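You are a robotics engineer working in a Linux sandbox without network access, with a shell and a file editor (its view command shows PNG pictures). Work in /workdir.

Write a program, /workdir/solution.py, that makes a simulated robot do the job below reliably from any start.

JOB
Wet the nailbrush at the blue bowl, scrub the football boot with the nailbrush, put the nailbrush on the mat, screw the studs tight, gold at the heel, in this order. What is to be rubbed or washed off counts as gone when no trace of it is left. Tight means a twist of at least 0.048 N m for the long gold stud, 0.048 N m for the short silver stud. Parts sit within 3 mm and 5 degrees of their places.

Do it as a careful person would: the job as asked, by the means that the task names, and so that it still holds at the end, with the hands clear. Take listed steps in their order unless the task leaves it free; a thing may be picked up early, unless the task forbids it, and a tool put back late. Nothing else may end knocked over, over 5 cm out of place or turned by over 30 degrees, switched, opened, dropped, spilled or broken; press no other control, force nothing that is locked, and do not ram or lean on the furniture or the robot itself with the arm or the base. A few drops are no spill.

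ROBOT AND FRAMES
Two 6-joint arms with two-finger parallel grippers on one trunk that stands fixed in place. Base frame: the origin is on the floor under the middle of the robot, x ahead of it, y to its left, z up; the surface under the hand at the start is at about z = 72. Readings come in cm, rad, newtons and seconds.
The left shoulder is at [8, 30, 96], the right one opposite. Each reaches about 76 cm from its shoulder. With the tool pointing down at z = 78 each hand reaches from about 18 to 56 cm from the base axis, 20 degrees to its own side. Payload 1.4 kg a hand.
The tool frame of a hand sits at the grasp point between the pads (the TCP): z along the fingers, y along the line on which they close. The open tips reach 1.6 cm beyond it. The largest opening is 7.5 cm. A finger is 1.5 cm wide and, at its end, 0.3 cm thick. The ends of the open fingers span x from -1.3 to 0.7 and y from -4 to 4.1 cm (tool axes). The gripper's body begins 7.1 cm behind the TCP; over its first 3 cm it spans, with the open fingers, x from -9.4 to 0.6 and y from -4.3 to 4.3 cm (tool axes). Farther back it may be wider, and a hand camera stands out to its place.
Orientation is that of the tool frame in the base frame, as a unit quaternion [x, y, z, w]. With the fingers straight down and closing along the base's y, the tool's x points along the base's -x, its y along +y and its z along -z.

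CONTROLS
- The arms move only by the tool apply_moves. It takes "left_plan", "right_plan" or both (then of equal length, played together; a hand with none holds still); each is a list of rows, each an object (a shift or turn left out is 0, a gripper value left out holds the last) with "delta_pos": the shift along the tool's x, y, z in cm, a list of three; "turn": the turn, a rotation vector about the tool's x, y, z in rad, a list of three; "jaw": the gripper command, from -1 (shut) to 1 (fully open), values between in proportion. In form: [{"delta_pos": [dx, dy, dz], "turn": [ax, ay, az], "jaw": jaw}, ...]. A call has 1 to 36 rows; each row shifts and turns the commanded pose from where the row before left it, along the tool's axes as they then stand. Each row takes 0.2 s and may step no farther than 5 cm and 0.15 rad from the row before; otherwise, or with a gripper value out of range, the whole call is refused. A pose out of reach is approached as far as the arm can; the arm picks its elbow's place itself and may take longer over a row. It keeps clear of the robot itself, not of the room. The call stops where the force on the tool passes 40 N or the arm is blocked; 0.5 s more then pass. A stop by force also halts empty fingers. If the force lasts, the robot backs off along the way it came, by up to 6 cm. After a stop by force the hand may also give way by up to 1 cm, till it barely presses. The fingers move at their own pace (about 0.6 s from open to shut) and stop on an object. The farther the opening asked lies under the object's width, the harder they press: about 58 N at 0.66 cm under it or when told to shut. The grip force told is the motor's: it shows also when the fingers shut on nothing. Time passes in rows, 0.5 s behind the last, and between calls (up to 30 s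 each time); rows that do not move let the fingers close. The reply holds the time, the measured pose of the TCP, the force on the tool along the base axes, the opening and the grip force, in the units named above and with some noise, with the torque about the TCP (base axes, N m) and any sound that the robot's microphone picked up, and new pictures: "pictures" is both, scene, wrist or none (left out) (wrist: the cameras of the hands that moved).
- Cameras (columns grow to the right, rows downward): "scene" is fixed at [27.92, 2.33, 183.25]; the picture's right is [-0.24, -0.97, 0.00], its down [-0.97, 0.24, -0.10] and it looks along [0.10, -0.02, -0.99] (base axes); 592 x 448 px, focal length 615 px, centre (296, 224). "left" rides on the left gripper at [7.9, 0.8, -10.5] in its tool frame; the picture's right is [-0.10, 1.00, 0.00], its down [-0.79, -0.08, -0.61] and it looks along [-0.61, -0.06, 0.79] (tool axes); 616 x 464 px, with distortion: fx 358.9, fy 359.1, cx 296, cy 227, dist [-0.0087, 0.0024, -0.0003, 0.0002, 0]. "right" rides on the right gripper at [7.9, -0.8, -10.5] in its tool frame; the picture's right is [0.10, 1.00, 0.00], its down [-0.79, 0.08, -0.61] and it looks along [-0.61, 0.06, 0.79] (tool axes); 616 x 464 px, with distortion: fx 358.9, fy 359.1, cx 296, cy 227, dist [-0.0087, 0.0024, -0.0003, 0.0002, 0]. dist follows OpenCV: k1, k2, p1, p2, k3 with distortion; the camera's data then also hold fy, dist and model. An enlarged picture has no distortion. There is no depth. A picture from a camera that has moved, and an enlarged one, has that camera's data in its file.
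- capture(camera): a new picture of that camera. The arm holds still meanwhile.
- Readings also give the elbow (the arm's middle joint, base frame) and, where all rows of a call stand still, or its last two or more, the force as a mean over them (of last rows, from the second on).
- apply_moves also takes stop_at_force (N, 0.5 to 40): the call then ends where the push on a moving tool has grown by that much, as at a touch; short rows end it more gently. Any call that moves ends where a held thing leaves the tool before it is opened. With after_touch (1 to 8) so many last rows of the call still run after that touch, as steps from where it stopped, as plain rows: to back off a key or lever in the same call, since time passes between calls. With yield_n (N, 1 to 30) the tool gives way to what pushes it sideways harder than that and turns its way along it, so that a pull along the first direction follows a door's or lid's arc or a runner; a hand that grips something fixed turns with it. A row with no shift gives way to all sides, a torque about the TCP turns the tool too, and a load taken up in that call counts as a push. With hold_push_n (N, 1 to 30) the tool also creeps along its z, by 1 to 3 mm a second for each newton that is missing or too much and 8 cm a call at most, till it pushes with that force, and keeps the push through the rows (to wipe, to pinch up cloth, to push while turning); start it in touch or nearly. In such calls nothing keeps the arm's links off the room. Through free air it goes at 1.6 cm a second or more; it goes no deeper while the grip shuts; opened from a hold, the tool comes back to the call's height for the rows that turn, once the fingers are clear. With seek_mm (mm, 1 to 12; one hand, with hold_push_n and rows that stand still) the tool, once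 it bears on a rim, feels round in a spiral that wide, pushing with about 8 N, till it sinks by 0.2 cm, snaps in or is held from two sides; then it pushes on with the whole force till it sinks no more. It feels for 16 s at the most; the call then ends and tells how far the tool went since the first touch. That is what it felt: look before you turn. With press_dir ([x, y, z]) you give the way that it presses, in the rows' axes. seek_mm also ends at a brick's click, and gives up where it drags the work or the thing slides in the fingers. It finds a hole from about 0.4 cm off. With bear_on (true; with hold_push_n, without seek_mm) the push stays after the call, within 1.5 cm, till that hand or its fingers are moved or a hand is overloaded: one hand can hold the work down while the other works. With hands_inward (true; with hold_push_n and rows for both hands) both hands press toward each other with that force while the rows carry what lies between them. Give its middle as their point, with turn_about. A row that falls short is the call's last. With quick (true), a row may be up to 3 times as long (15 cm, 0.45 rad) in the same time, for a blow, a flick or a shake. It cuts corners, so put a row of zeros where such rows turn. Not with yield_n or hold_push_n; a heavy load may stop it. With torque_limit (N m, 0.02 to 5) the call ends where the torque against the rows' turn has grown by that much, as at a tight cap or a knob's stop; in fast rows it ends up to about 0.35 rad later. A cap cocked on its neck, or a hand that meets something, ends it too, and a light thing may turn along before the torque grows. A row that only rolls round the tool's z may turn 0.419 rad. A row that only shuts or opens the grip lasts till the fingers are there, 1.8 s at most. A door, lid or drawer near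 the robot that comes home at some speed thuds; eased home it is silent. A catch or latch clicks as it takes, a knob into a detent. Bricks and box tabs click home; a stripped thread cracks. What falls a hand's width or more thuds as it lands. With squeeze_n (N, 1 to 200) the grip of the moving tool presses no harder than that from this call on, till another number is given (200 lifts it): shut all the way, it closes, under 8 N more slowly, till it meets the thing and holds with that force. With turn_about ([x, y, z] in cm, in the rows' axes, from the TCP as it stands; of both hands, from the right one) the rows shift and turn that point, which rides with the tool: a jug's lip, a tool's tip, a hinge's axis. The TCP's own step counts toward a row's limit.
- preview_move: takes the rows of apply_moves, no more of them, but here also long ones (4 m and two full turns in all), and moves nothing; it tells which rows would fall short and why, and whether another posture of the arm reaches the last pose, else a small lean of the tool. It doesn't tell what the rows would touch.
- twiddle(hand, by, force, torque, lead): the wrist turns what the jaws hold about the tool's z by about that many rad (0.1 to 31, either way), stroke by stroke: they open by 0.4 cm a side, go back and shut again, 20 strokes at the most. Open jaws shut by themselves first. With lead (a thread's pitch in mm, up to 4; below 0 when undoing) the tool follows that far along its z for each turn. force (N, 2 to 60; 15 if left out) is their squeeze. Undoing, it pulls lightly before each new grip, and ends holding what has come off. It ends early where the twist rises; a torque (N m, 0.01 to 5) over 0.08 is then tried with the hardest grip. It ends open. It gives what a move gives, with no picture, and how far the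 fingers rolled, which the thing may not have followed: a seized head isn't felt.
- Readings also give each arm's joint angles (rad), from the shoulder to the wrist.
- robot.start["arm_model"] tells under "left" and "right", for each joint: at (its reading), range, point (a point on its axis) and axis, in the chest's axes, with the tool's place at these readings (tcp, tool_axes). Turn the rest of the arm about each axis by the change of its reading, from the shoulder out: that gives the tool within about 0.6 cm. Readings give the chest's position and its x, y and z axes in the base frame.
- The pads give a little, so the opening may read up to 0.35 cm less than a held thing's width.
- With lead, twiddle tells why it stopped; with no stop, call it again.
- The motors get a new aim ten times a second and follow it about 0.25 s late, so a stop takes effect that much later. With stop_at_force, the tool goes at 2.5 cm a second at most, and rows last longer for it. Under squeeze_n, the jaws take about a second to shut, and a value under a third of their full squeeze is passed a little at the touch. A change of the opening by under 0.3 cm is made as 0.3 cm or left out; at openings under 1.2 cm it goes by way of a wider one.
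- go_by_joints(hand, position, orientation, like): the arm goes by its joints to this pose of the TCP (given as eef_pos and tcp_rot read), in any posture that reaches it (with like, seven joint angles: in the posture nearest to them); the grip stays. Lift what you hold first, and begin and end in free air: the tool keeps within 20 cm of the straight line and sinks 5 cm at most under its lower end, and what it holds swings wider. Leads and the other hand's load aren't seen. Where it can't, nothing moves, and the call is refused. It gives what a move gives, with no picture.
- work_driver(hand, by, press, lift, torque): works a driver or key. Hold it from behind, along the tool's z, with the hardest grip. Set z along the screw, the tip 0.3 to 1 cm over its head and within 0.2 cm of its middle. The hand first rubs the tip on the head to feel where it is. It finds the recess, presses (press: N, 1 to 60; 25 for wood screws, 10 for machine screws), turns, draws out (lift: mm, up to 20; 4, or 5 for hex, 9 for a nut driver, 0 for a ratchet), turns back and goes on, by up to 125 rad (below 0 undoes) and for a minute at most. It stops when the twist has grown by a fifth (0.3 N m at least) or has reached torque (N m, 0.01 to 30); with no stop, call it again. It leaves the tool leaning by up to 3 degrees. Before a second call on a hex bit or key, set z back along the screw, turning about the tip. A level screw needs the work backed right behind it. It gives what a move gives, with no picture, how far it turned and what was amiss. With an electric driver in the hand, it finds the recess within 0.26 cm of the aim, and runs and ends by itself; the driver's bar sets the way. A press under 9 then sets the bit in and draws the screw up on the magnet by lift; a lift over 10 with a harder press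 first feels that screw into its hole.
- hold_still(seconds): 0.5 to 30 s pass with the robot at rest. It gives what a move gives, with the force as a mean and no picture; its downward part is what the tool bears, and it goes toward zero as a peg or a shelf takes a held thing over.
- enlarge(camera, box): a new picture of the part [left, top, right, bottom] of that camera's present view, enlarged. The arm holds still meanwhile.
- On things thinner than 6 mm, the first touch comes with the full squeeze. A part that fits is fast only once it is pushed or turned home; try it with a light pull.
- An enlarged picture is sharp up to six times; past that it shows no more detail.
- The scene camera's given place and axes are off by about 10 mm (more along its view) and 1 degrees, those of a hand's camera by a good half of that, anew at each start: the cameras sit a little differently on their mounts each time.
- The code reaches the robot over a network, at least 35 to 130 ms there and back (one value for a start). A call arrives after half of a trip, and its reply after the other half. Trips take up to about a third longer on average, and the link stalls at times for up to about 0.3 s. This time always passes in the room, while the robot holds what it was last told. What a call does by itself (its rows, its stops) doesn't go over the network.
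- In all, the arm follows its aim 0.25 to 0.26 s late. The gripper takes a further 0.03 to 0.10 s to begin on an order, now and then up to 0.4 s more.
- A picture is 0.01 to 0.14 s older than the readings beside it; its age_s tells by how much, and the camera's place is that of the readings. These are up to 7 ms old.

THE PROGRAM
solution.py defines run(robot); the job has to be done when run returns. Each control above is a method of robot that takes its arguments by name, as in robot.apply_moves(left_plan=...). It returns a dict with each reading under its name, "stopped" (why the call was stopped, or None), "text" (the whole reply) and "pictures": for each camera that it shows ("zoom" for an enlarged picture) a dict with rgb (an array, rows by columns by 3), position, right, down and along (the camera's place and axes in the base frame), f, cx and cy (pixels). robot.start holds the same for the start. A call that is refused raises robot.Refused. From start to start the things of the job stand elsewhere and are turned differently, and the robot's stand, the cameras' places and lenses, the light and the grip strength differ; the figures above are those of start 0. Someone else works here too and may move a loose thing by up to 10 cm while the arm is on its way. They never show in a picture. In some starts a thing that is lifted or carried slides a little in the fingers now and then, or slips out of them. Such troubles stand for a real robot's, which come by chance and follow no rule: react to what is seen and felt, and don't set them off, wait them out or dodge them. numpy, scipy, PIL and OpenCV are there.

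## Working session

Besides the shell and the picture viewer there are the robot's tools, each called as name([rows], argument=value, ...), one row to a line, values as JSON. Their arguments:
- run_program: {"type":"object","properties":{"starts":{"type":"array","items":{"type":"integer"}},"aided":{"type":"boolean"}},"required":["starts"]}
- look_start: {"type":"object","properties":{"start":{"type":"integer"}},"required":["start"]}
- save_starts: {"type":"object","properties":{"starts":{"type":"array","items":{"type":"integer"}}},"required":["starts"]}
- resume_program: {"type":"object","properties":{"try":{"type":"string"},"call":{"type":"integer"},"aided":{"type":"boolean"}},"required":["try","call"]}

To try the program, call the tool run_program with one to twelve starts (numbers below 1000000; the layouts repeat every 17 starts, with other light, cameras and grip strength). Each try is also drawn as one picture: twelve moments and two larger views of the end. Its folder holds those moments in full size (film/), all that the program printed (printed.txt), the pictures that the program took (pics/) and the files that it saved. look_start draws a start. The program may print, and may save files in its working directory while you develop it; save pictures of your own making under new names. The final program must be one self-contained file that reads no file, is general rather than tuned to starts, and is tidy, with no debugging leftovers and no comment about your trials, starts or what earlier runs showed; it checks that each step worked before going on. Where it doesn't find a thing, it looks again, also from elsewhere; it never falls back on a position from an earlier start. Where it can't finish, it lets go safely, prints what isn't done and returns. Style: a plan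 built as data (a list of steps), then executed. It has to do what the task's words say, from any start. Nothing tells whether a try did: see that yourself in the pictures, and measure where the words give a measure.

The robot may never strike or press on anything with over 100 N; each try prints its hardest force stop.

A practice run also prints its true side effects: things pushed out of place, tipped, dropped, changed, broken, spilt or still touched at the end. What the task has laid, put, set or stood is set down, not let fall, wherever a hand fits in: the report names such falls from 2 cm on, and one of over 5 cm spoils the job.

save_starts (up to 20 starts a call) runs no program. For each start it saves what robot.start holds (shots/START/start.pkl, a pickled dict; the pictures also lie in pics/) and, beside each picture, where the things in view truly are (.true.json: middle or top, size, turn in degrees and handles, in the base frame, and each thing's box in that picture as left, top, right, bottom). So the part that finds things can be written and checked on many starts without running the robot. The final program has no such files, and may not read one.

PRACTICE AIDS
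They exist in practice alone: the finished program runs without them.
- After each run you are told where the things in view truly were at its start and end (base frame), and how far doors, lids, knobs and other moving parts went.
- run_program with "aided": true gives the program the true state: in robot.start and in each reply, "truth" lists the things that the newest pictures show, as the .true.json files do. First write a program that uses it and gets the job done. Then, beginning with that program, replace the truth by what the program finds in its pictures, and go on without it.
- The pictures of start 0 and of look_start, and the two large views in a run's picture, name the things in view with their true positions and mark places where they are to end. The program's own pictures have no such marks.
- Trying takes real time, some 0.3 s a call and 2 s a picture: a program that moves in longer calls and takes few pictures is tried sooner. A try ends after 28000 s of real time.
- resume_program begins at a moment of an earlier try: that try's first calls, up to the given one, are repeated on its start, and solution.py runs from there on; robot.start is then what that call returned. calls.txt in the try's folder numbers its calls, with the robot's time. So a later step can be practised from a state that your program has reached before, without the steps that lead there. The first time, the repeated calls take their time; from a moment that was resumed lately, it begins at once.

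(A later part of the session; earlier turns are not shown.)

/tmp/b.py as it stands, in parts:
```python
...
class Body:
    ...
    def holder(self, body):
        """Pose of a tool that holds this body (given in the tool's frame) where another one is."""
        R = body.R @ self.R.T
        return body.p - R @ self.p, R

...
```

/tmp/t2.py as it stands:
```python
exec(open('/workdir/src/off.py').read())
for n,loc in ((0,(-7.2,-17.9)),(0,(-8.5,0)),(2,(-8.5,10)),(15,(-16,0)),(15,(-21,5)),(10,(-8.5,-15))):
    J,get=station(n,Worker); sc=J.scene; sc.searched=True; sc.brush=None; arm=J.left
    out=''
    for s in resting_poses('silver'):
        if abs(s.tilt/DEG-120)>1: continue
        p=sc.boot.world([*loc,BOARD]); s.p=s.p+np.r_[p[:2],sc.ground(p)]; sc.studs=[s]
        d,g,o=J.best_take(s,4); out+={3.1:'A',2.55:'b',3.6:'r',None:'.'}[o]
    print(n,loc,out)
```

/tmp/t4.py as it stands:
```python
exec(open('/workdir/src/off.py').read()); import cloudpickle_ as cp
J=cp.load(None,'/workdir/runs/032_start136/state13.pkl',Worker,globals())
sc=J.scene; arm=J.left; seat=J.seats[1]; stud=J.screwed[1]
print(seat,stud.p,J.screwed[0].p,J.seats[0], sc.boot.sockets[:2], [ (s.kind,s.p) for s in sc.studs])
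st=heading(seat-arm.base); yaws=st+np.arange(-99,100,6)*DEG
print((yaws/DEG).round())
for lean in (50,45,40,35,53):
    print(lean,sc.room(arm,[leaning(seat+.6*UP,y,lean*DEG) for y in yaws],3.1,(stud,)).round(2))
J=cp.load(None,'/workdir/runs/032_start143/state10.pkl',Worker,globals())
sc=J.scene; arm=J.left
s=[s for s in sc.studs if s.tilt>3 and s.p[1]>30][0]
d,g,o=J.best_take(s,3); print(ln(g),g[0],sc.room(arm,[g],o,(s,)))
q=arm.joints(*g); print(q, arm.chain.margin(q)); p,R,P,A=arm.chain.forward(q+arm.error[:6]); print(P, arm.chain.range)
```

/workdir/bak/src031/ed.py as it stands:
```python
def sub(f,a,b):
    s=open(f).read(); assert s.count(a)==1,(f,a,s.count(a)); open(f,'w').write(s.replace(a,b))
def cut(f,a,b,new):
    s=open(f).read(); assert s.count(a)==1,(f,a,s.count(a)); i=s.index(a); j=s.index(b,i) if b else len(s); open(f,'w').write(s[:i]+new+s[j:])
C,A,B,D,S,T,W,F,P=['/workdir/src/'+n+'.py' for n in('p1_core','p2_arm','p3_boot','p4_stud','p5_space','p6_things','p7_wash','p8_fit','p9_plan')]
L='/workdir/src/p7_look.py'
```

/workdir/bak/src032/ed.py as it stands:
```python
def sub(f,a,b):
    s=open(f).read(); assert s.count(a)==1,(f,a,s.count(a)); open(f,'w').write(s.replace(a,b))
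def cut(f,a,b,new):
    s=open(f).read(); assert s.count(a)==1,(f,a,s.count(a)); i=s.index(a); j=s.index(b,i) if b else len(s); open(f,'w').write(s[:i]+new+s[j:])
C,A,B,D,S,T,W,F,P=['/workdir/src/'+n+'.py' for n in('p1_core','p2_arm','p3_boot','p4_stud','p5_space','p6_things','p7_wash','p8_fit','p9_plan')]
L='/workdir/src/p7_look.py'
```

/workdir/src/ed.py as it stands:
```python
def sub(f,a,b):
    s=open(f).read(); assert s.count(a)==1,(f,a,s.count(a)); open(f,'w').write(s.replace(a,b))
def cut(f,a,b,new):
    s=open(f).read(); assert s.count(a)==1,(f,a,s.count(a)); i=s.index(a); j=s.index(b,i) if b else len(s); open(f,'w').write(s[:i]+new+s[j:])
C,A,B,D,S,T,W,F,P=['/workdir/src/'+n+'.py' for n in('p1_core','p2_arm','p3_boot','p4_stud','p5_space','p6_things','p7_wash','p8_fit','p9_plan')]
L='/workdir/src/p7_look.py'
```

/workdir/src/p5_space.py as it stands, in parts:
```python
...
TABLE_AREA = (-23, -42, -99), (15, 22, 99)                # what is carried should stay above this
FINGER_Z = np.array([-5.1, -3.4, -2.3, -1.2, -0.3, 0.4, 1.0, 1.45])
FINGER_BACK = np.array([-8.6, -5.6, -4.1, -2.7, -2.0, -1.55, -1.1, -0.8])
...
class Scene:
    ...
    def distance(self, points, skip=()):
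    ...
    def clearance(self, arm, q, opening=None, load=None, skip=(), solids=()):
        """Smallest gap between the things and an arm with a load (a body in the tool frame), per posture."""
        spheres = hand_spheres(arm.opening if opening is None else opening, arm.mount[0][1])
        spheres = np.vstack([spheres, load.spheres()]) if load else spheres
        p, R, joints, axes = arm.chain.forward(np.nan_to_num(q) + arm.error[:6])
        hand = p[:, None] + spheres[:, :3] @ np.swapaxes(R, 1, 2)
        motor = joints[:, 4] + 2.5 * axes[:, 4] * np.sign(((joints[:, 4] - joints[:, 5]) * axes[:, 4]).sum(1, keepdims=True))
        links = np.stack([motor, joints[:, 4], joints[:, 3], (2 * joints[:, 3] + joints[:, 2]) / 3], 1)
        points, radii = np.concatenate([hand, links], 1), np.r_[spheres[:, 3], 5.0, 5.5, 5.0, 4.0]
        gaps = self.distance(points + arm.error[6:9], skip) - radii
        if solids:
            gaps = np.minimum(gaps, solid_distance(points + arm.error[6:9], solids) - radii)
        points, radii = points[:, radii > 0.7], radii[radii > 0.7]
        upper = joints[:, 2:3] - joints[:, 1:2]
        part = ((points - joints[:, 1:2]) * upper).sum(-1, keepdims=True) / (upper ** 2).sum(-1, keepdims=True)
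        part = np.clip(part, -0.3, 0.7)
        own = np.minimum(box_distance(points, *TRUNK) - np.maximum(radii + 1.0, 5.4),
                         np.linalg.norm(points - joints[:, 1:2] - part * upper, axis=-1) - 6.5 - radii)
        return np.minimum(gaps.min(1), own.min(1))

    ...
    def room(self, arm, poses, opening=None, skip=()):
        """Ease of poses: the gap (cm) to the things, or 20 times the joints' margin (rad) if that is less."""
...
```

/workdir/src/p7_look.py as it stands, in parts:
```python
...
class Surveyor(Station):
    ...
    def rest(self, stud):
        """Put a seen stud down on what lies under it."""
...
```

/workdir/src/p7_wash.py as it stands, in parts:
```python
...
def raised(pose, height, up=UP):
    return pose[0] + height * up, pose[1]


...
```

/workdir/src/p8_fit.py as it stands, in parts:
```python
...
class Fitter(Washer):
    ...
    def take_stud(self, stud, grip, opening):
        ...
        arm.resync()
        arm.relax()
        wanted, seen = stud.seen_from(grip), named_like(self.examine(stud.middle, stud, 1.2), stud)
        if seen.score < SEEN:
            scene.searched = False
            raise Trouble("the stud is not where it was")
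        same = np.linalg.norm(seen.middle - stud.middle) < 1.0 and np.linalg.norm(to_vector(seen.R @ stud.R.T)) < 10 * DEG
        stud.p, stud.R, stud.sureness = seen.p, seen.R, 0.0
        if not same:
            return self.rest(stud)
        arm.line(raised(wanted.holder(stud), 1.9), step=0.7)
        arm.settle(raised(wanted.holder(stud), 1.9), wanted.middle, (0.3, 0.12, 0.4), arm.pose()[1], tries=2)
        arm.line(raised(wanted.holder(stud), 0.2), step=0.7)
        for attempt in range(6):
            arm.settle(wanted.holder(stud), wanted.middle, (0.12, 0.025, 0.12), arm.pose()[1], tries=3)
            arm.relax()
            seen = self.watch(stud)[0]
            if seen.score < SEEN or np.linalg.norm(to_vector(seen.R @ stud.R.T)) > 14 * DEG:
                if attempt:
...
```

View /workdir/v/a.png

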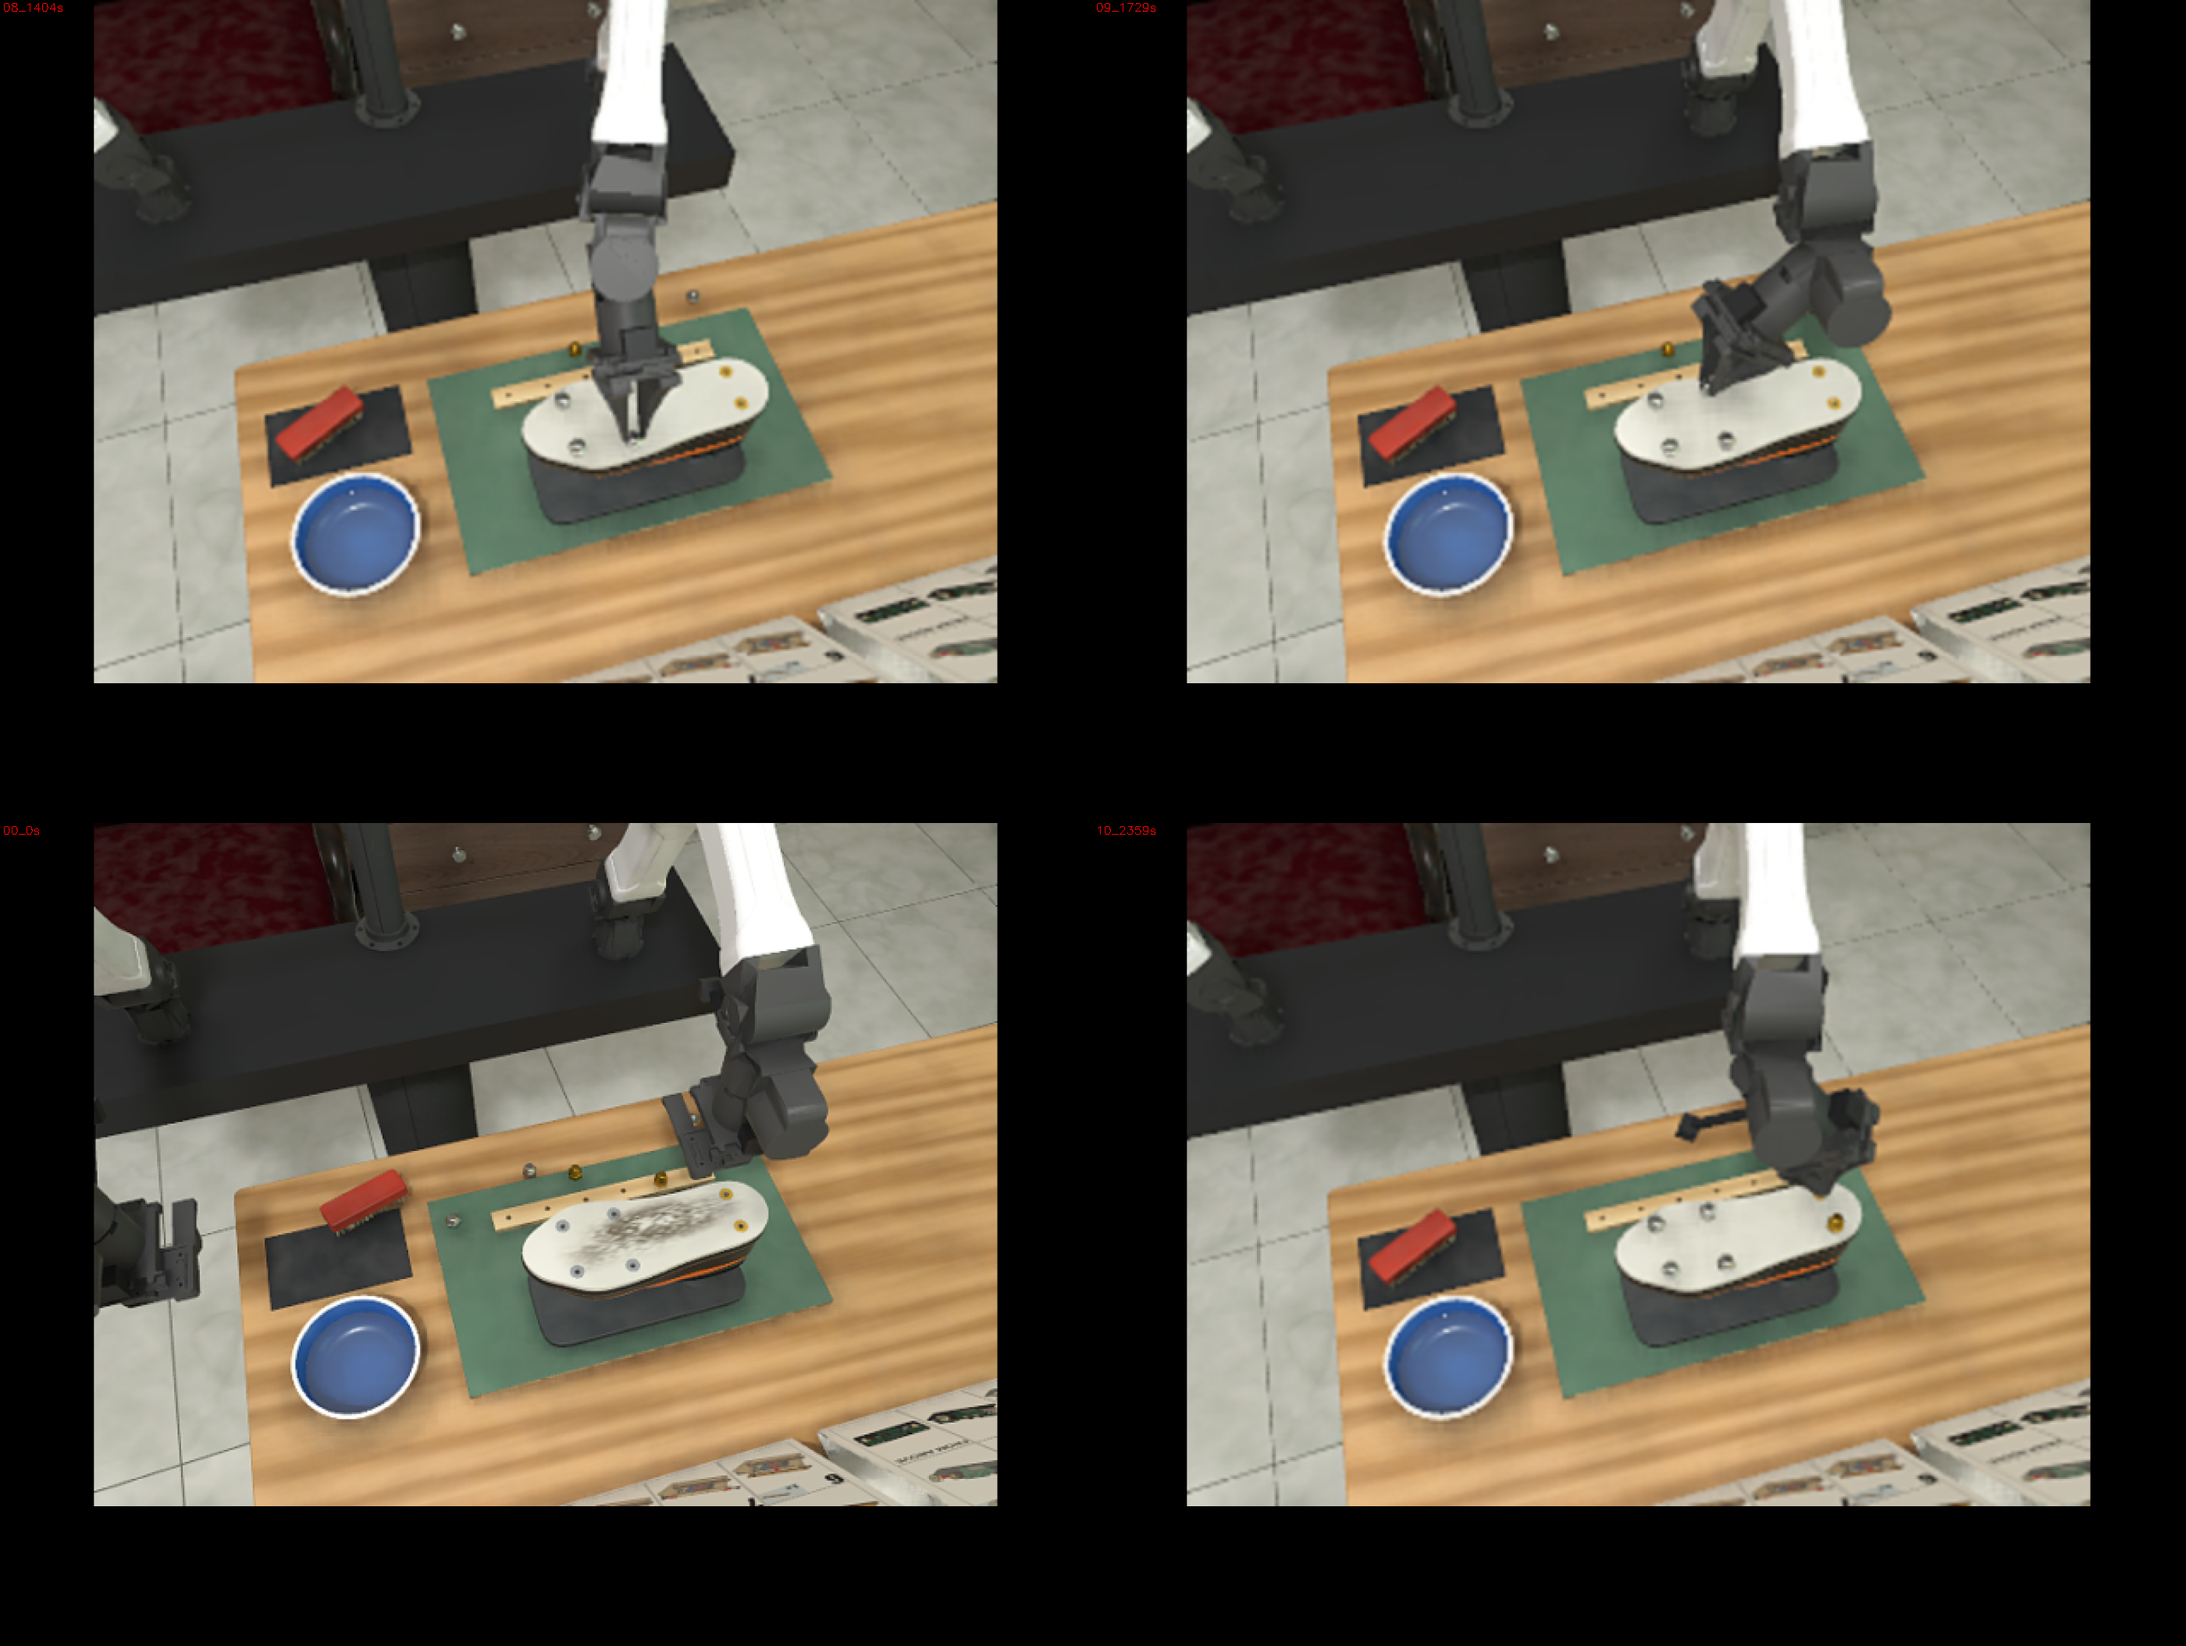

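```bash
cd /workdir; cat src/p7_look.py
```

```text
# ---------------------------------------------------------------- looking round

# Where the hands wait while the table is searched: angle outward, radius, height, lean.
WAITING = [(0, 34, 97, 0), (70, 30, 99, 0), (-25, 32, 101, 0.15), (25, 42, 97, 0.4), (-10, 24, 97, -0.1)]
WORK_AREA = np.array([48.0, 0.0, 0.0]), 36


def ring(middle, radius, count=12):
    return middle + radius * level(np.arange(count) * 2 * np.pi / count)


def disc(middle, radius):
    return np.vstack([ring(middle, radius), ring(middle, radius / 2, 6)])


class Station:
    """The two arms and the table in front of them."""

    def __init__(self, robot):
        self.robot, self.left, self.right = robot, Arm(robot, "left"), Arm(robot, "right")
        self.scene = Scene((self.left, self.right))

    def other(self, arm):
        return self.right if arm is self.left else self.left

    def park(self, arm, place=WAITING[1]):
        angle, radius, height, lean = place
        yaw = angle * DEG * np.sign(arm.base[1])
        pose = arm.base * [1, 1, 0] + radius * level(yaw) + height * UP, attitude(yaw, lean)
        if np.linalg.norm(arm.pose()[0] - pose[0]) > 3:
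            self.scene.travel(arm, pose)

    def overview(self):
        picture = self.robot.capture(camera="scene")["pictures"]["scene"]
        return View(picture, solids=self.left.solids(1.0) + self.right.solids(1.0))

    def note(self, name, place, yaw):
        if name == "boot":
            self.scene.boot = Boot(place, yaw)
        elif name == "bowl":
            self.scene.bowl = Rings(place, BOWL_RIM)
        elif name == "brush":
            self.scene.brush = Brush(place + 0.4 * UP, spin(UP, yaw))
        else:
            self.scene.mat = Body(place, spin(UP, yaw))

    def find_things(self):
        """Rough places of the large things, from the scene camera or else from the hands."""
        for arm in (self.left, self.right):
            arm.rise(max(WAITING[0][2] - arm.pose()[0][2], 0), step=4)
            arm.resync()
        found = {}
        for place in WAITING:
            for arm in (self.left, self.right):
                self.park(arm, place)
            for look in (self.overview, self.left.look, self.right.look)[:1 if place in WAITING[:2] else 3]:
                missing = [name for name in LOOKS if found.get(name, [0])[0] < (0.75 if name == "mat" else 0.6)]
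                view = look() if missing else None
                for name in missing:
                    found[name] = max(found.get(name, [-1]), spot(view, name, TABLE_HEIGHT, *WORK_AREA), key=lambda f: f[0])
            if min(score for score, _, _ in found.values()) > 0.6:
                break
        for name, (score, place, yaw) in found.items():
            if score < 0.4:
                raise Trouble(f"the {name} was not found")
            self.note(name, place, yaw)

    def calibrate(self, arm, count):
        """Learn an arm's errors from several views of the boot's sockets."""
        boot = self.scene.boot
        self.park(self.other(arm))
        self.scene.studs, self.scene.searched = [], False
        arm.sightings, used = [], []
        for _ in range(count + 5):
            q, _, shown = self.scene.lookouts(arm, boot.sockets, (22, 27, 33, 40))
            q = q[shown.sum(1) == shown.sum(1).max()]
            apart = np.linalg.norm(q[:, None] - used, axis=2).min(1) if used else -np.linalg.norm(q - np.median(q, 0), axis=1)
            used.append(q[apart.argmax()])
            self.scene.travel(arm, arm.pose_at(used[-1]))
            if boot.sight(arm, arm.look()) or boot.sight(arm, arm.zoom(boot.p, 30)):
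                arm.calibrate()
                if arm is self.left:
                    self.anchor(arm)
            if len(arm.sightings) >= count:
                break
        arm.tips = finger_tips(arm)
        if len(arm.sightings) < count // 2 or arm.calibrate() > 2.0:
            raise Trouble(f"the {arm.side} hand could not make out the boot's sockets")

    def anchor(self, arm):
        """Put the boot where an arm sees it if that arm's foot is taken to stand right."""
        scene, turn = self.scene, spin(arm.chain.axes[0], -arm.error[0])

        def moved(points):
            return arm.base + (points - arm.error[6:9] * [1, 1, 0] - arm.base) @ turn.T

        for thing in (scene.bowl, scene.brush, scene.mat):
            thing.p = thing.p + moved(scene.boot.p) - scene.boot.p
        scene.boot.stand(moved(scene.boot.p), scene.boot.yaw + heading(turn[:, 0]))
        arm.sightings = [(q, sense, moved(marks), *rest) for q, sense, marks, *rest in arm.sightings]
        arm.error[[0, 6, 7]] = 0

    def visit(self, arm, points, distances, used, steep=0.5, screens=()):
        """Go to a lookout for points, away from the camera places in `used`; which of the points it shows."""
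        q, eyes, shown = self.scene.lookouts(arm, points, distances, steep)
        worth = (shown * (1 - unit(points - eyes[:, None])[..., 2])).mean(1) - 0.03 * np.linalg.norm(q - arm.q, axis=1)
        for eye in used:
            worth -= 0.6 * np.exp(-np.linalg.norm(eyes - eye, axis=1) / 10)
        for solid in screens:
            worth -= hidden(eyes, points.mean(0), solid)
        if arm.held:
            hands = arm.pose_at(q)[0]
            worth -= 0.012 * (hands[:, 2] - self.scene.ground(hands))
        used.append(eyes[worth.argmax()])
        self.scene.travel(arm, arm.pose_at(q[worth.argmax()]))
        return shown[worth.argmax()]

    def locate(self, arm, name):
        """Find the bowl or the mat anew with a hand camera."""
        scene = self.scene
        self.park(self.other(arm))
        near = getattr(scene, name).p
        for radius in (7, 14, 22):
            points, used = disc(near, radius), []
            for _ in range(2):
                shown = self.visit(arm, points, (19 + radius, 26 + radius), used)
                points = points if shown.all() else points[~shown]
                view = arm.look()
                score, place, yaw = spot(view, name, scene.table, near, radius + 5)
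                if score > 0.5:
                    self.note(name, place, yaw)
                    if name == "mat" or self.see_bowl(view, 1.2) or score > 0.75:
                        return
            self.park(arm)
            score, place, _ = spot(self.overview(), name, scene.table, *WORK_AREA)
            near = place if score > 0.5 else near
        raise Trouble(f"the {name} was not found")

    def see_bowl(self, view, doubt):
        """Whether a picture shows the bowl about where it is believed to be; if so, note its place."""
        guess = self.scene.bowl
        sketch, reaches = Sketch(view, guess.p), (0.8, 0.5, 0.5, 0.3, 0.3, 0.2, 0.2)
        fits = [refine(guess.placed(place, guess.R), [sketch], reaches, ((0.3, 0.3, 0.03), (0.002, 0.002, 0.2)))
                for place in (guess.p, *ring(guess.p, doubt, 6))]
        fits = [seen for seen in fits if seen.score > 0.28 and abs(seen.p[2] - guess.p[2]) < 0.9 and bowl_colours(view, seen)]
        self.scene.bowl = max(fits, key=lambda seen: seen.score, default=guess)
        return bool(fits)

    def find_brush(self, arm):
        """Find the brush anew with a hand's camera, or else with the other one's; the hand that saw it."""
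        for looker in (arm, self.other(arm)):
            if not looker.held and self.look_for_brush(looker):
                return looker
        raise Trouble("the brush was not found")

    def look_for_brush(self, arm):
        """Whether pictures from two places or more show the brush, however it lies."""
        scene, near = self.scene, self.scene.brush.middle
        self.park(self.other(arm))
        arm.set_opening(FULL_OPENING)
        for radius in (9, 14, 22):
            views, places, used = [], [], []
            for attempt in range(4):
                wide = 7 if views else radius
                self.visit(arm, disc(near, wide), (19 + wide, 26 + wide), used, 0.5, scene.screens()[:1])
                view = arm.look()
                place = red_spot(view, scene, near, wide + 12)
                if place is None and attempt and not views:
                    break
                if place is not None:
                    views, places = views + [view], places + [place]
                    near = crossing([view.p for view in views], places)
                if len(views) > 1 and self.make_out_brush(views, near):
                    return True
            self.park(arm)
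            place = red_spot(self.overview(), scene, near, 99)
            near = near if place is None else place
        return False

    def make_out_brush(self, views, near):
        """Whether pictures agree on the brush near a place; if so, note how it lies."""
        silhouettes = [Silhouette(view, near, self.scene.screens()) for view in views]
        free = any_brush(silhouettes, near)
        flat, upright = lying_level(free)
        flat = fit_brush(flat, silhouettes, np.r_[[0.5] * 3, 0.2 * upright])
        brush = flat if flat.score > free.score - 0.035 else free
        if brush.score > 0.5:
            self.scene.brush = brush
        return brush.score > 0.5

    def see_brush(self, arm):
        """Whether a new picture shows the brush about where it is believed to be; if so, note its place."""
        guess, upright = self.scene.brush, lying_level(self.scene.brush)[1]
        silhouette = Silhouette(arm.look(), guess.middle, self.scene.screens() + self.other(arm).solids())
        seen = fit_brush(guess, [silhouette], np.r_[np.where(upright, 0.1, 0.4), np.where(upright, 0.1, 0.008)])
        if seen.score > min(0.6, 0.65 * guess.score or 1):
            self.scene.brush = seen
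        return self.scene.brush is seen


# ---------------------------------------------------------------- finding the studs

KINDS = ("gold", "gold", "silver", "silver", "silver", "silver")      # by socket
NEAR_AREA, WIDE_AREA = ((-25, -22), (1, 24)), ((-26, -42), (14, 27))
SOLE_AREA = (-5, -13), (5, 13)
DOUBTFUL, SEEN, SURE = 0.21, 0.26, 0.34   # scores of a stud's outline


def blobs(view, boot, area, height, grain=0.15):
    """Places on a level sheet that differ in colour from all that lies round them, each with its contrast."""
    x, y = (np.arange(low - 2.5, high + 2.5, grain) for low, high in zip(*area))
    points = boot.world(np.stack(np.meshgrid(x, y, [height], indexing="ij"), -1)[:, :, 0])
    known = view.shows(points.reshape(-1, 3)).reshape(points.shape[:2]) & (np.linalg.norm(points - view.p, axis=2) < 45)
    red, green, blue = np.moveaxis(np.log(view.colours(points, grain) + 10), -1, 0)
    look = cv2.GaussianBlur(np.dstack([red - green, 0.6 * (blue - green), 0.12 * green]), (0, 0), 0.7)
    look[~ndimage.binary_erosion(known, iterations=2)] = np.nan
    shifts = np.round(ring(0, 1.75 / grain, 16)[:, :2]).astype(int)
    gaps = np.sort([np.linalg.norm(look - np.roll(look, shift, (0, 1)), axis=2) for shift in shifts], axis=0)
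    odd = ndimage.gaussian_filter(ndimage.median_filter(np.where(np.isfinite(gaps[8]), gaps[0], 0), 7), 2)
    peaks = (odd == ndimage.maximum_filter(odd, int(3 / grain))) & (odd > 0.055)
    return list(zip(odd[peaks], points[peaks]))


def kind_at(view, place):
    patch = np.stack(np.meshgrid(*[np.linspace(-0.45, 0.45, 12)] * 2), -1) @ view.R[:, :2].T
    _, green, blue = view.colours(place + patch, 0.05).T + 5
    return "gold" if np.median(blue / green) < 0.55 else "silver"


def best_match(sketch, guesses, span, keep):
    """The stud that fits a picture best, of some guesses that may be up to `span` cm off."""
    rough = [refine(stud, [sketch], (0.15, 0.1, 0.1, 0.06), (0.7, 0.12)) for stud in recognise(sketch, guesses, span, keep)]
    rough = sorted(rough, key=lambda stud: -stud.score)[:3]
    return max((search(stud, [sketch], tilts=np.array([-7, 0, 7]) * DEG) for stud in rough), key=lambda stud: stud.score)


def turned(stud, angle):
    return stud.placed(stud.p, stud.R @ spin(UP, angle))


def named_like(stud, model):
    """The same stud with its corners numbered as in a model."""
    return turned(stud, np.round(heading(model.R[:, 0] @ stud.R) / (60 * DEG)) * 60 * DEG)


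def stands_at(stud, seat):
    return stud.tilt < 8 * DEG and np.linalg.norm((stud.p - seat)[:2]) < 0.5 and abs(stud.p[2] - seat[2]) < 1.0


class Surveyor(Station):
    """Finds the studs with the left hand's camera."""

    def __init__(self, robot):
        super().__init__(robot)
        self.screwed, self.seats = {}, {}

    def close_up(self, place, width, skip=None):
        view = self.left.zoom(place, width)
        view.solids += self.scene.solids(skip)
        return Sketch(view, place)

    def examine(self, place, known=None, span=1.0):
        """The stud near a place in a new close picture, however it lies."""
        sketch = self.close_up(place, 5 + 2 * span, known)
        kind = known.kind if known else kind_at(sketch.view, place)
        guesses = [stud.placed(stud.p - stud.middle + place, stud.R) for stud in resting_poses(kind)]
        found = best_match(sketch, guesses, span, 12)
        same = best_match(sketch, [known], span, 1) if known else found
        end_on = abs(unit(same.p - sketch.view.p) @ same.axis) > 0.85
        return same if same.score > found.score - (0.1 if end_on else 0.02) and same.score > SEEN else found

    def watch(self, stud, span=0.5, turns=(0,)):
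        """A stud that lies about as believed, in a new close picture; and that picture."""
        sketch = self.close_up(stud.middle, 4.5 + span, stud)
        guesses = [turned(stud, angle * DEG) for angle in turns]
        seen = max(best_match(sketch, guesses, span, 3), search(stud, [sketch], (-0.1, 0, 0.1)), key=lambda s: s.score)
        ray = unit(seen.middle - sketch.view.p)
        farther = (seen.middle - stud.middle) @ ray
        if seen.score < 1.3 * stud.sureness and abs(farther) < 1.2:
            seen.p = seen.p - farther * ray / (1 + (seen.score / stud.sureness) ** 12)
            seen = search(seen, [sketch], (-0.05, 0, 0.05), fixed=ray)
        seen.sureness = max(seen.score, 0.98 * stud.sureness)
        return named_like(seen, stud), sketch

    def rest(self, stud):
        """Put a seen stud down on what lies under it."""
        boot, bottom = self.scene.boot, stud.hull()[:, 2].min()
        floors = self.scene.ground(ring(stud.middle, 0.6))
        if stud.tilt < 10 * DEG and np.linalg.norm((boot.holes - stud.p)[:, :2], axis=1).min() < 0.6:
            floors = np.array([0, -PIN]) + boot.holes[0, 2]
        stud.p = stud.p + (floors[abs(floors - bottom).argmin()] - bottom) * UP
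        return stud

    def survey(self):
        """Find all studs that are not screwed in, first where they belong and then all over the table."""
        arm, scene, boot, used = self.left, self.scene, self.scene.boot, []
        scene.studs, scene.searched = list(self.screwed.values()), False
        self.park(self.right)
        arm.set_opening(FULL_OPENING)
        for (left, near), (right, far) in (NEAR_AREA, SOLE_AREA, NEAR_AREA, WIDE_AREA):
            points = boot.world(list(itertools.product(np.arange(left, right, 3), np.arange(near, far, 3), [0])))
            points[:, 2] = 1 + scene.ground(points - (right - left > 12) * 5 * UP)
            for _ in range(5):
                if len(points) and len(scene.studs) < len(KINDS):
                    points = points[~self.visit(arm, points, (24, 30), used, 0.75)]
                    self.note_studs(arm.look())
        scene.searched = True

    def note_studs(self, view):
        """Add the new studs that a picture shows; doubtful ones only if they show from another side as well."""
        scene, doubtful = self.scene, []
        view.solids += scene.solids() + ([scene.brush.solid(0.7)] if scene.brush else [])
        found = blobs(view, scene.boot, WIDE_AREA, BOARD + 0.9) + blobs(view, scene.boot, SOLE_AREA, 0.9)
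        for _, place in sorted(found, key=lambda blob: -blob[0])[:8]:
            ray = unit(place - view.p)
            if all(np.linalg.norm(np.cross(known.middle - view.p, ray)) > 1.4 for known in scene.studs + doubtful):
                stud = self.examine(place)
                height = stud.p[2]
                grounded = abs(self.rest(stud).p[2] - height) < 1.2
                if grounded and stud.score > SURE:
                    self.add_stud(stud)
                elif grounded and stud.score > DOUBTFUL:
                    doubtful.append(stud)
        for stud in sorted(doubtful, key=lambda stud: -stud.score):
            if self.missing(stud.kind):
                self.visit(self.left, ring(stud.middle, 2.5), (16, 21, 28, 36), [view.p], 0.5, scene.solids())
                seen = self.examine(stud.middle, stud)
                if seen.score > SEEN and np.linalg.norm(seen.middle - stud.middle) < 1.3:
                    self.add_stud(self.rest(max(seen, stud, key=lambda stud: stud.score)))

    def missing(self, kind):
        return sum(stud.kind == kind for stud in self.scene.studs) < KINDS.count(kind)

    def add_stud(self, stud):
        """Note a stud, and count it as started if it stands in a socket of its kind."""
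        if self.missing(stud.kind):
            self.scene.studs.append(stud)
            for socket, seat in self.seats.items():
                if KINDS[socket] == stud.kind and stands_at(stud, seat):
                    self.screwed.setdefault(socket, stud)
```

```bash
cd /workdir; (python3 /tmp/t1.py > /tmp/t1_old.txt 2>&1 &) ; python3 /tmp/t2.py > /tmp/t2_old.txt 2>&1; sleep 45; cat /tmp/t1_old.txt /tmp/t2_old.txt
```

```text
0 [  5.54 -21.08 -12.65] t90 15.4 lean 45 head -15 ay -0.50 -> lay [-16.    18.   -12.65] t90 6.7 3.1 0.8s
2 NONE [66.79 29.15 73.75] [  6.79   5.15 -12.65] t90
2 NONE [69.42 27.56 73.08] [  9.42   3.56 -13.32] t127
3 [ -0.67 -15.75 -12.65] t90 18.7 lean 35 head -150 ay -0.50 -> lay [-21.5   18.   -13.55] t90 7.0 3.1 0.9s
3 NONE [49.29 27.91 73.98] [ -0.71  13.91 -12.42] t127
3 NONE [39.14  1.03 73.75] [-10.86 -12.97 -12.65] t90
3 NONE [31.7  27.1  72.85] [-18.3   13.1  -13.55] t90
3 NONE [57.59 22.13 73.9 ] [  7.59   8.13 -12.5 ] t109
10 NONE [64.99 21.59 74.03] [  4.99  12.59 -12.37] t116
10 NONE [ 65.4  -12.64  73.92] [  5.4  -21.64 -12.48] t120
15 [ -5.85 -40.85 -13.4 ] t109 14.5 lean 40 head -15 ay 0.24 -> lay [-16.  -18.  -12.5] t109 6.8 3.1 0.7s
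15 NONE [ 49.43 -21.17  72.85] [  4.43 -40.17 -13.55] t90
15 NONE [40.35  8.56 73.75] [ -4.65 -10.44 -12.65] t90
16 [ 12.51  -4.74 -13.55] t90 17.6 lean 40 head -60 ay 0.97 -> lay [-16.    18.   -12.65] t90 6.7 3.1 0.8s
16 NONE [55.86 23.34 74.03] [  5.86   4.34 -12.37] t116
Counter({('near', 3.1): 25, ('wide', 3.1): 22, ('near', 2.55): 9, ('wide', None): 8, ('wide', 3.6): 4, ('near', None): 3, ('wide', 2.55): 2}) 6.421279191970825
0 (-7.2, -17.9) AAArrrrAAAAAAAArrrrAAAAA
0 (-8.5, 0) AAbAbrrrrbAAAAAAbrrrrbAA
2 (-8.5, 10) AAAAbrAAAAAAAAAAbrAAAAAA
15 (-16, 0) AAAAAAAAAAAAAAAAAAAAAAAA
15 (-21, 5) rrrbAAAAAArrrrrbAAAAAArr
10 (-8.5, -15) AArrrrrAAAAAAArrrrrAAAAA
```

```bash
cd /workdir; cat > /tmp/e2.py <<'EOF'
exec(open('/workdir/src/ed.py').read())
sub(S,"""        gaps = self.distance(points + arm.error[6:9], skip) - radii
""","""        gaps = self.distance(points + arm.error[6:9], skip) - radii - WRIST_PLAY * (radii > 4.5)
""")
sub(S,"""FINGER_Z =""","""WRIST_PLAY = 1.2                          # how far the wrist may swing out while the fingers are lined up
FINGER_Z =""")
sub(F,"""        if not same:
            return self.rest(stud)
""","""        if not same or scene.room(arm, [raised(wanted.holder(stud), 0.6)], opening, (stud,))[0] < -0.6:
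            return self.rest(stud)
""")
EOF
python3 /tmp/e2.py; grep -n "def spheres" -A8 src/p*.py | head -50;  (python3 /tmp/t1.py > /tmp/t1_new.txt 2>&1 &) ; python3 /tmp/t2.py > /tmp/t2_new.txt 2>&1; sleep 15; cat /tmp/t1_new.txt /tmp/t2_new.txt; python3 /tmp/t4.py | tail -12
```

```text
src/p4_stud.py:85:    def spheres(self):
src/p4_stud.py-86-        return np.c_[self.p + np.outer([-0.25, 0.4, CONES[self.kind][2] - 0.55], self.axis), [0.25, 1.0, 0.6]]
src/p4_stud.py-87-
src/p4_stud.py-88-    def hull(self):
src/p4_stud.py-89-        _, tip, height, rounding = CONES[self.kind]
src/p4_stud.py-90-        ring = level(np.arange(12) * np.pi / 6)
src/p4_stud.py-91-        return self.p + np.vstack([ring[::2] * CORNER, ring[::2] * CORNER + HEX[2] * UP, ring * PIN_RADIUS - PIN * UP,
src/p4_stud.py-92-                                   ring * (tip + rounding) + (height - 0.06) * UP]) @ self.R.T
src/p4_stud.py-93-
--
src/p6_things.py:25:    def spheres(self):
src/p6_things.py-26-        centres = np.array(list(itertools.product(np.linspace(-4.4, 4.4, 5), (-1.1, 1.1), (-0.9, -2.8))))
src/p6_things.py-27-        return np.c_[self.p + centres @ self.R.T, np.full(len(centres), 0.9)]
src/p6_things.py-28-
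src/p6_things.py-29-
src/p6_things.py-30-def corners(low, high):
src/p6_things.py-31-    return np.array(list(itertools.product(*zip(low, high))), float)
src/p6_things.py-32-
src/p6_things.py-33-
0 [  5.54 -21.08 -12.65] t90 15.4 lean 45 head -15 ay -0.50 -> lay [-16.    18.   -12.65] t90 6.7 3.1 0.8s
2 NONE [66.79 29.15 73.75] [  6.79   5.15 -12.65] t90
2 NONE [69.42 27.56 73.08] [  9.42   3.56 -13.32] t127
3 [ -0.67 -15.75 -12.65] t90 18.7 lean 35 head -150 ay -0.50 -> lay [-16.    18.   -12.65] t90 7.1 3.1 0.8s
3 NONE [49.29 27.91 73.98] [ -0.71  13.91 -12.42] t127
3 NONE [39.14  1.03 73.75] [-10.86 -12.97 -12.65] t90
3 NONE [31.7  27.1  72.85] [-18.3   13.1  -13.55] t90
3 NONE [57.59 22.13 73.9 ] [  7.59   8.13 -12.5 ] t109
10 NONE [64.99 21.59 74.03] [  4.99  12.59 -12.37] t116
10 NONE [ 65.4  -12.64  73.92] [  5.4  -21.64 -12.48] t120
15 [ -5.85 -40.85 -13.4 ] t109 14.5 lean 40 head -15 ay 0.24 -> lay [-16.  -18.  -12.5] t109 6.8 3.1 0.7s
15 NONE [ 49.43 -21.17  72.85] [  4.43 -40.17 -13.55] t90
15 NONE [40.35  8.56 73.75] [ -4.65 -10.44 -12.65] t90
16 NONE [62.51 14.26 72.85] [ 12.51  -4.74 -13.55] t90
16 NONE [55.86 23.34 74.03] [  5.86   4.34 -12.37] t116
Counter({('near', 3.1): 25, ('wide', 3.1): 22, ('near', 2.55): 9, ('wide', None): 9, ('wide', 3.6): 3, ('near', None): 3, ('wide', 2.55): 2}) 5.301421165466309
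0 (-7.2, -17.9) AAArrrrAAAAAAAArrrrAAAAA
0 (-8.5, 0) AAbAbrrrrbAAAAAAbrrrrbAA
2 (-8.5, 10) AAAArrAAAAAAAAAArrAAAAAA
15 (-16, 0) AAAAAAAAAAAAAAAAAAAAAAAA
15 (-21, 5) rrrrAAAAAArrrrrrAAAAAArr
10 (-8.5, -15) AArrrrrAAAAAAArrrrrAAAAA
[-0.19  0.58  2.2   0.5   1.51 -0.27] 0.4137488928663819
[[  5.99  29.99  91.9 ]
 [  7.96  30.36  95.99]
 [ 21.98  33.03 118.19]
 [ 36.27  35.75  97.58]
 [ 38.71  36.22  89.57]
 [ 34.27  35.28  86.84]] [[-2.58  3.02]
 [-1.54  2.06]
 [ 0.03  3.05]
 [-1.54  1.54]
 [ 0.03  3.11]
 [-2.06  2.06]]
```

```bash
cd /workdir; n=$(grep -n "40 N\|passed" runs/032_start152/log.txt | head -1 | cut -d: -f1); sed -n $((n-14)),$((n+14))p runs/032_start152/log.txt | cut -c1-250; cat runs/032_start152/printed.txt | tail -20 | cut -c1-250; ls runs/032_start152 | grep -v fit
```

```text
   see 153 g 0.59 mid [42.28  1.55 76.08] t41 y-1 in [-0.04 -0.    1.4 ] lean 74 | old stud [41.5, 1.2, 76.2] y-76.0 t41
   take? g [ -8.49 -17.96 -12.63] t40 0.95 3.1 in [ 0.22 -0.    1.32] lean 45 yaw -38
t2072 #961 take_stud 3.1
   exa 154 g 0.46 mid [42.51  1.63 73.92] t34 y-3 in [0.41 0.04 3.72] lean 39 | old stud [41.6, 1.3, 74.0] y-73.0 t35
   see 155 g 0.59 mid [42.31  1.48 73.9 ] t34 y-3 in [ 0.3  -0.1   1.36] lean 46 | old stud [41.6, 1.3, 74.0] y-73.0 t35
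   see 156 g 0.60 mid [42.39  1.52 73.92] t34 y-3 in [0.19 0.07 1.37] lean 46 | old stud [41.6, 1.3, 74.0] y-73.0 t35
   see 157 g 0.60 mid [42.41  1.54 73.91] t34 y-3 in [0.19 0.01 1.37] lean 46 | old stud [41.6, 1.3, 74.0] y-73.0 t35
    taken t2095 at [42.38  1.56 73.95] yaw -38.4 open 1.82 grip 32.7 F [-0.77  0.79  0.56] M [-0.01, -0.03, -0.02]  
   see 158 g 0.53 mid [42.34  1.72 76.85] t34 y-3 in [0.18 0.01 1.37] lean 46 | old stud [41.4, 1.4, 76.9] y-73.0 t35
t2097 #984 start_thread 1
   see 159 g 0.47 mid [48.72 28.82 91.21] t2 y90 in [0.2  0.   1.39] lean 48 | old stud [48.0, 28.4, 91.5] y30.0 t1
   seat 160 0.47 [48.78 29.09 86.52] [0.   0.03 0.12]
   see 161 g 0.51 mid [48.69 28.83 87.34] t1 y90 in [ 0.18 -0.    1.39] lean 46 | old stud [47.9, 28.4, 87.7] y30.0 t1
   seat 162 0.39 [48.82 29.07 86.39] [ 0.05  0.01 -0.01]
    ! 996 apply_moves stopped in row 2 (left hand): the force on the tool passed its limit at 40 N (the readings are from after the stop); the commanded pose is now the measured one stopped in row 2 (left hand): the force on the tool passed its limit
TROUBLE Stopped('stopped in row 2 (left hand): the force on the tool passed its limit at 40 N (the readings are from after the stop); the commanded pose is no ['screw_in:374', 'start_thread:296', 'aim_stud:320', 'settle:281', 'nudge:265', 'send:187']
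PRINT screw a gold stud tight in the near heel socket: stopped in row 2 (left hand): the force on the tool passed its limit at 40 N (the readings are from after the stop); the commanded pose is now the measured one
   see 163 g 0.46 mid [48.78 29.58 90.49] t1 y90 in [0.18 0.01 1.42] lean 48 | old stud [48.0, 29.0, 90.8] y29.0 t3
t2113 #999 start_thread 1
   see 164 g 0.47 mid [48.73 29.1  91.23] t0 y89 in [ 0.16 -0.    1.45] lean 48 | old stud [47.9, 28.5, 91.6] y28.0 t1
    occupied 0.11 False t2116 at [48.66 28.98 91.27] yaw 59.9 open 1.82 grip 32.9 F [-2.3  1.  -1.6] M [0.0, -0.04, 0.02]  
   seat 165 0.46 [48.65 29.2  86.44] [-0.12  0.14  0.04]
   see 166 g 0.55 mid [48.55 29.07 87.38] t2 y88 in [ 0.13 -0.01  1.44] lean 45 | old stud [47.7, 28.5, 87.6] y28.0 t1
   seat 167 0.36 [48.7  29.14 86.5 ] [-0.08  0.08  0.1 ]
   see 168 g 0.52 mid [48.62 29.2  87.68] t1 y90 in [0.15 0.   1.46] lean 48 | old stud [47.9, 28.7, 88.0] y29.0 t1
   seat 169 0.44 [48.49 29.18 86.38] [-0.29  0.11 -0.02]
   see 170 g 0.52 mid [48.58 29.18 87.59] t1 y89 in [ 0.14 -0.    1.48] lean 48 | old stud [47.8, 28.6, 87.9] y28.0 t1
   seat 171 0.40 [48.33 28.97 86.45] [-0.44 -0.09  0.05]
   see 172 g 0.53 mid [48.54 29.05 87.6 ] t1 y88 in [ 0.13 -0.    1.48] lean 48 | old stud [47.7, 28.6, 87.9] y28.0 t0
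The job is done.
calls.txt
film
film.png
log.txt
pics
printed.txt
solution.py
state01.pkl
state02.pkl
state03.pkl
state04.pkl
state05.pkl
state06.pkl
state07.pkl
state08.pkl
state09.pkl
state10.pkl
state11.pkl
state12.pkl
state13.pkl
state14.pkl
state15.pkl
state16.pkl
```

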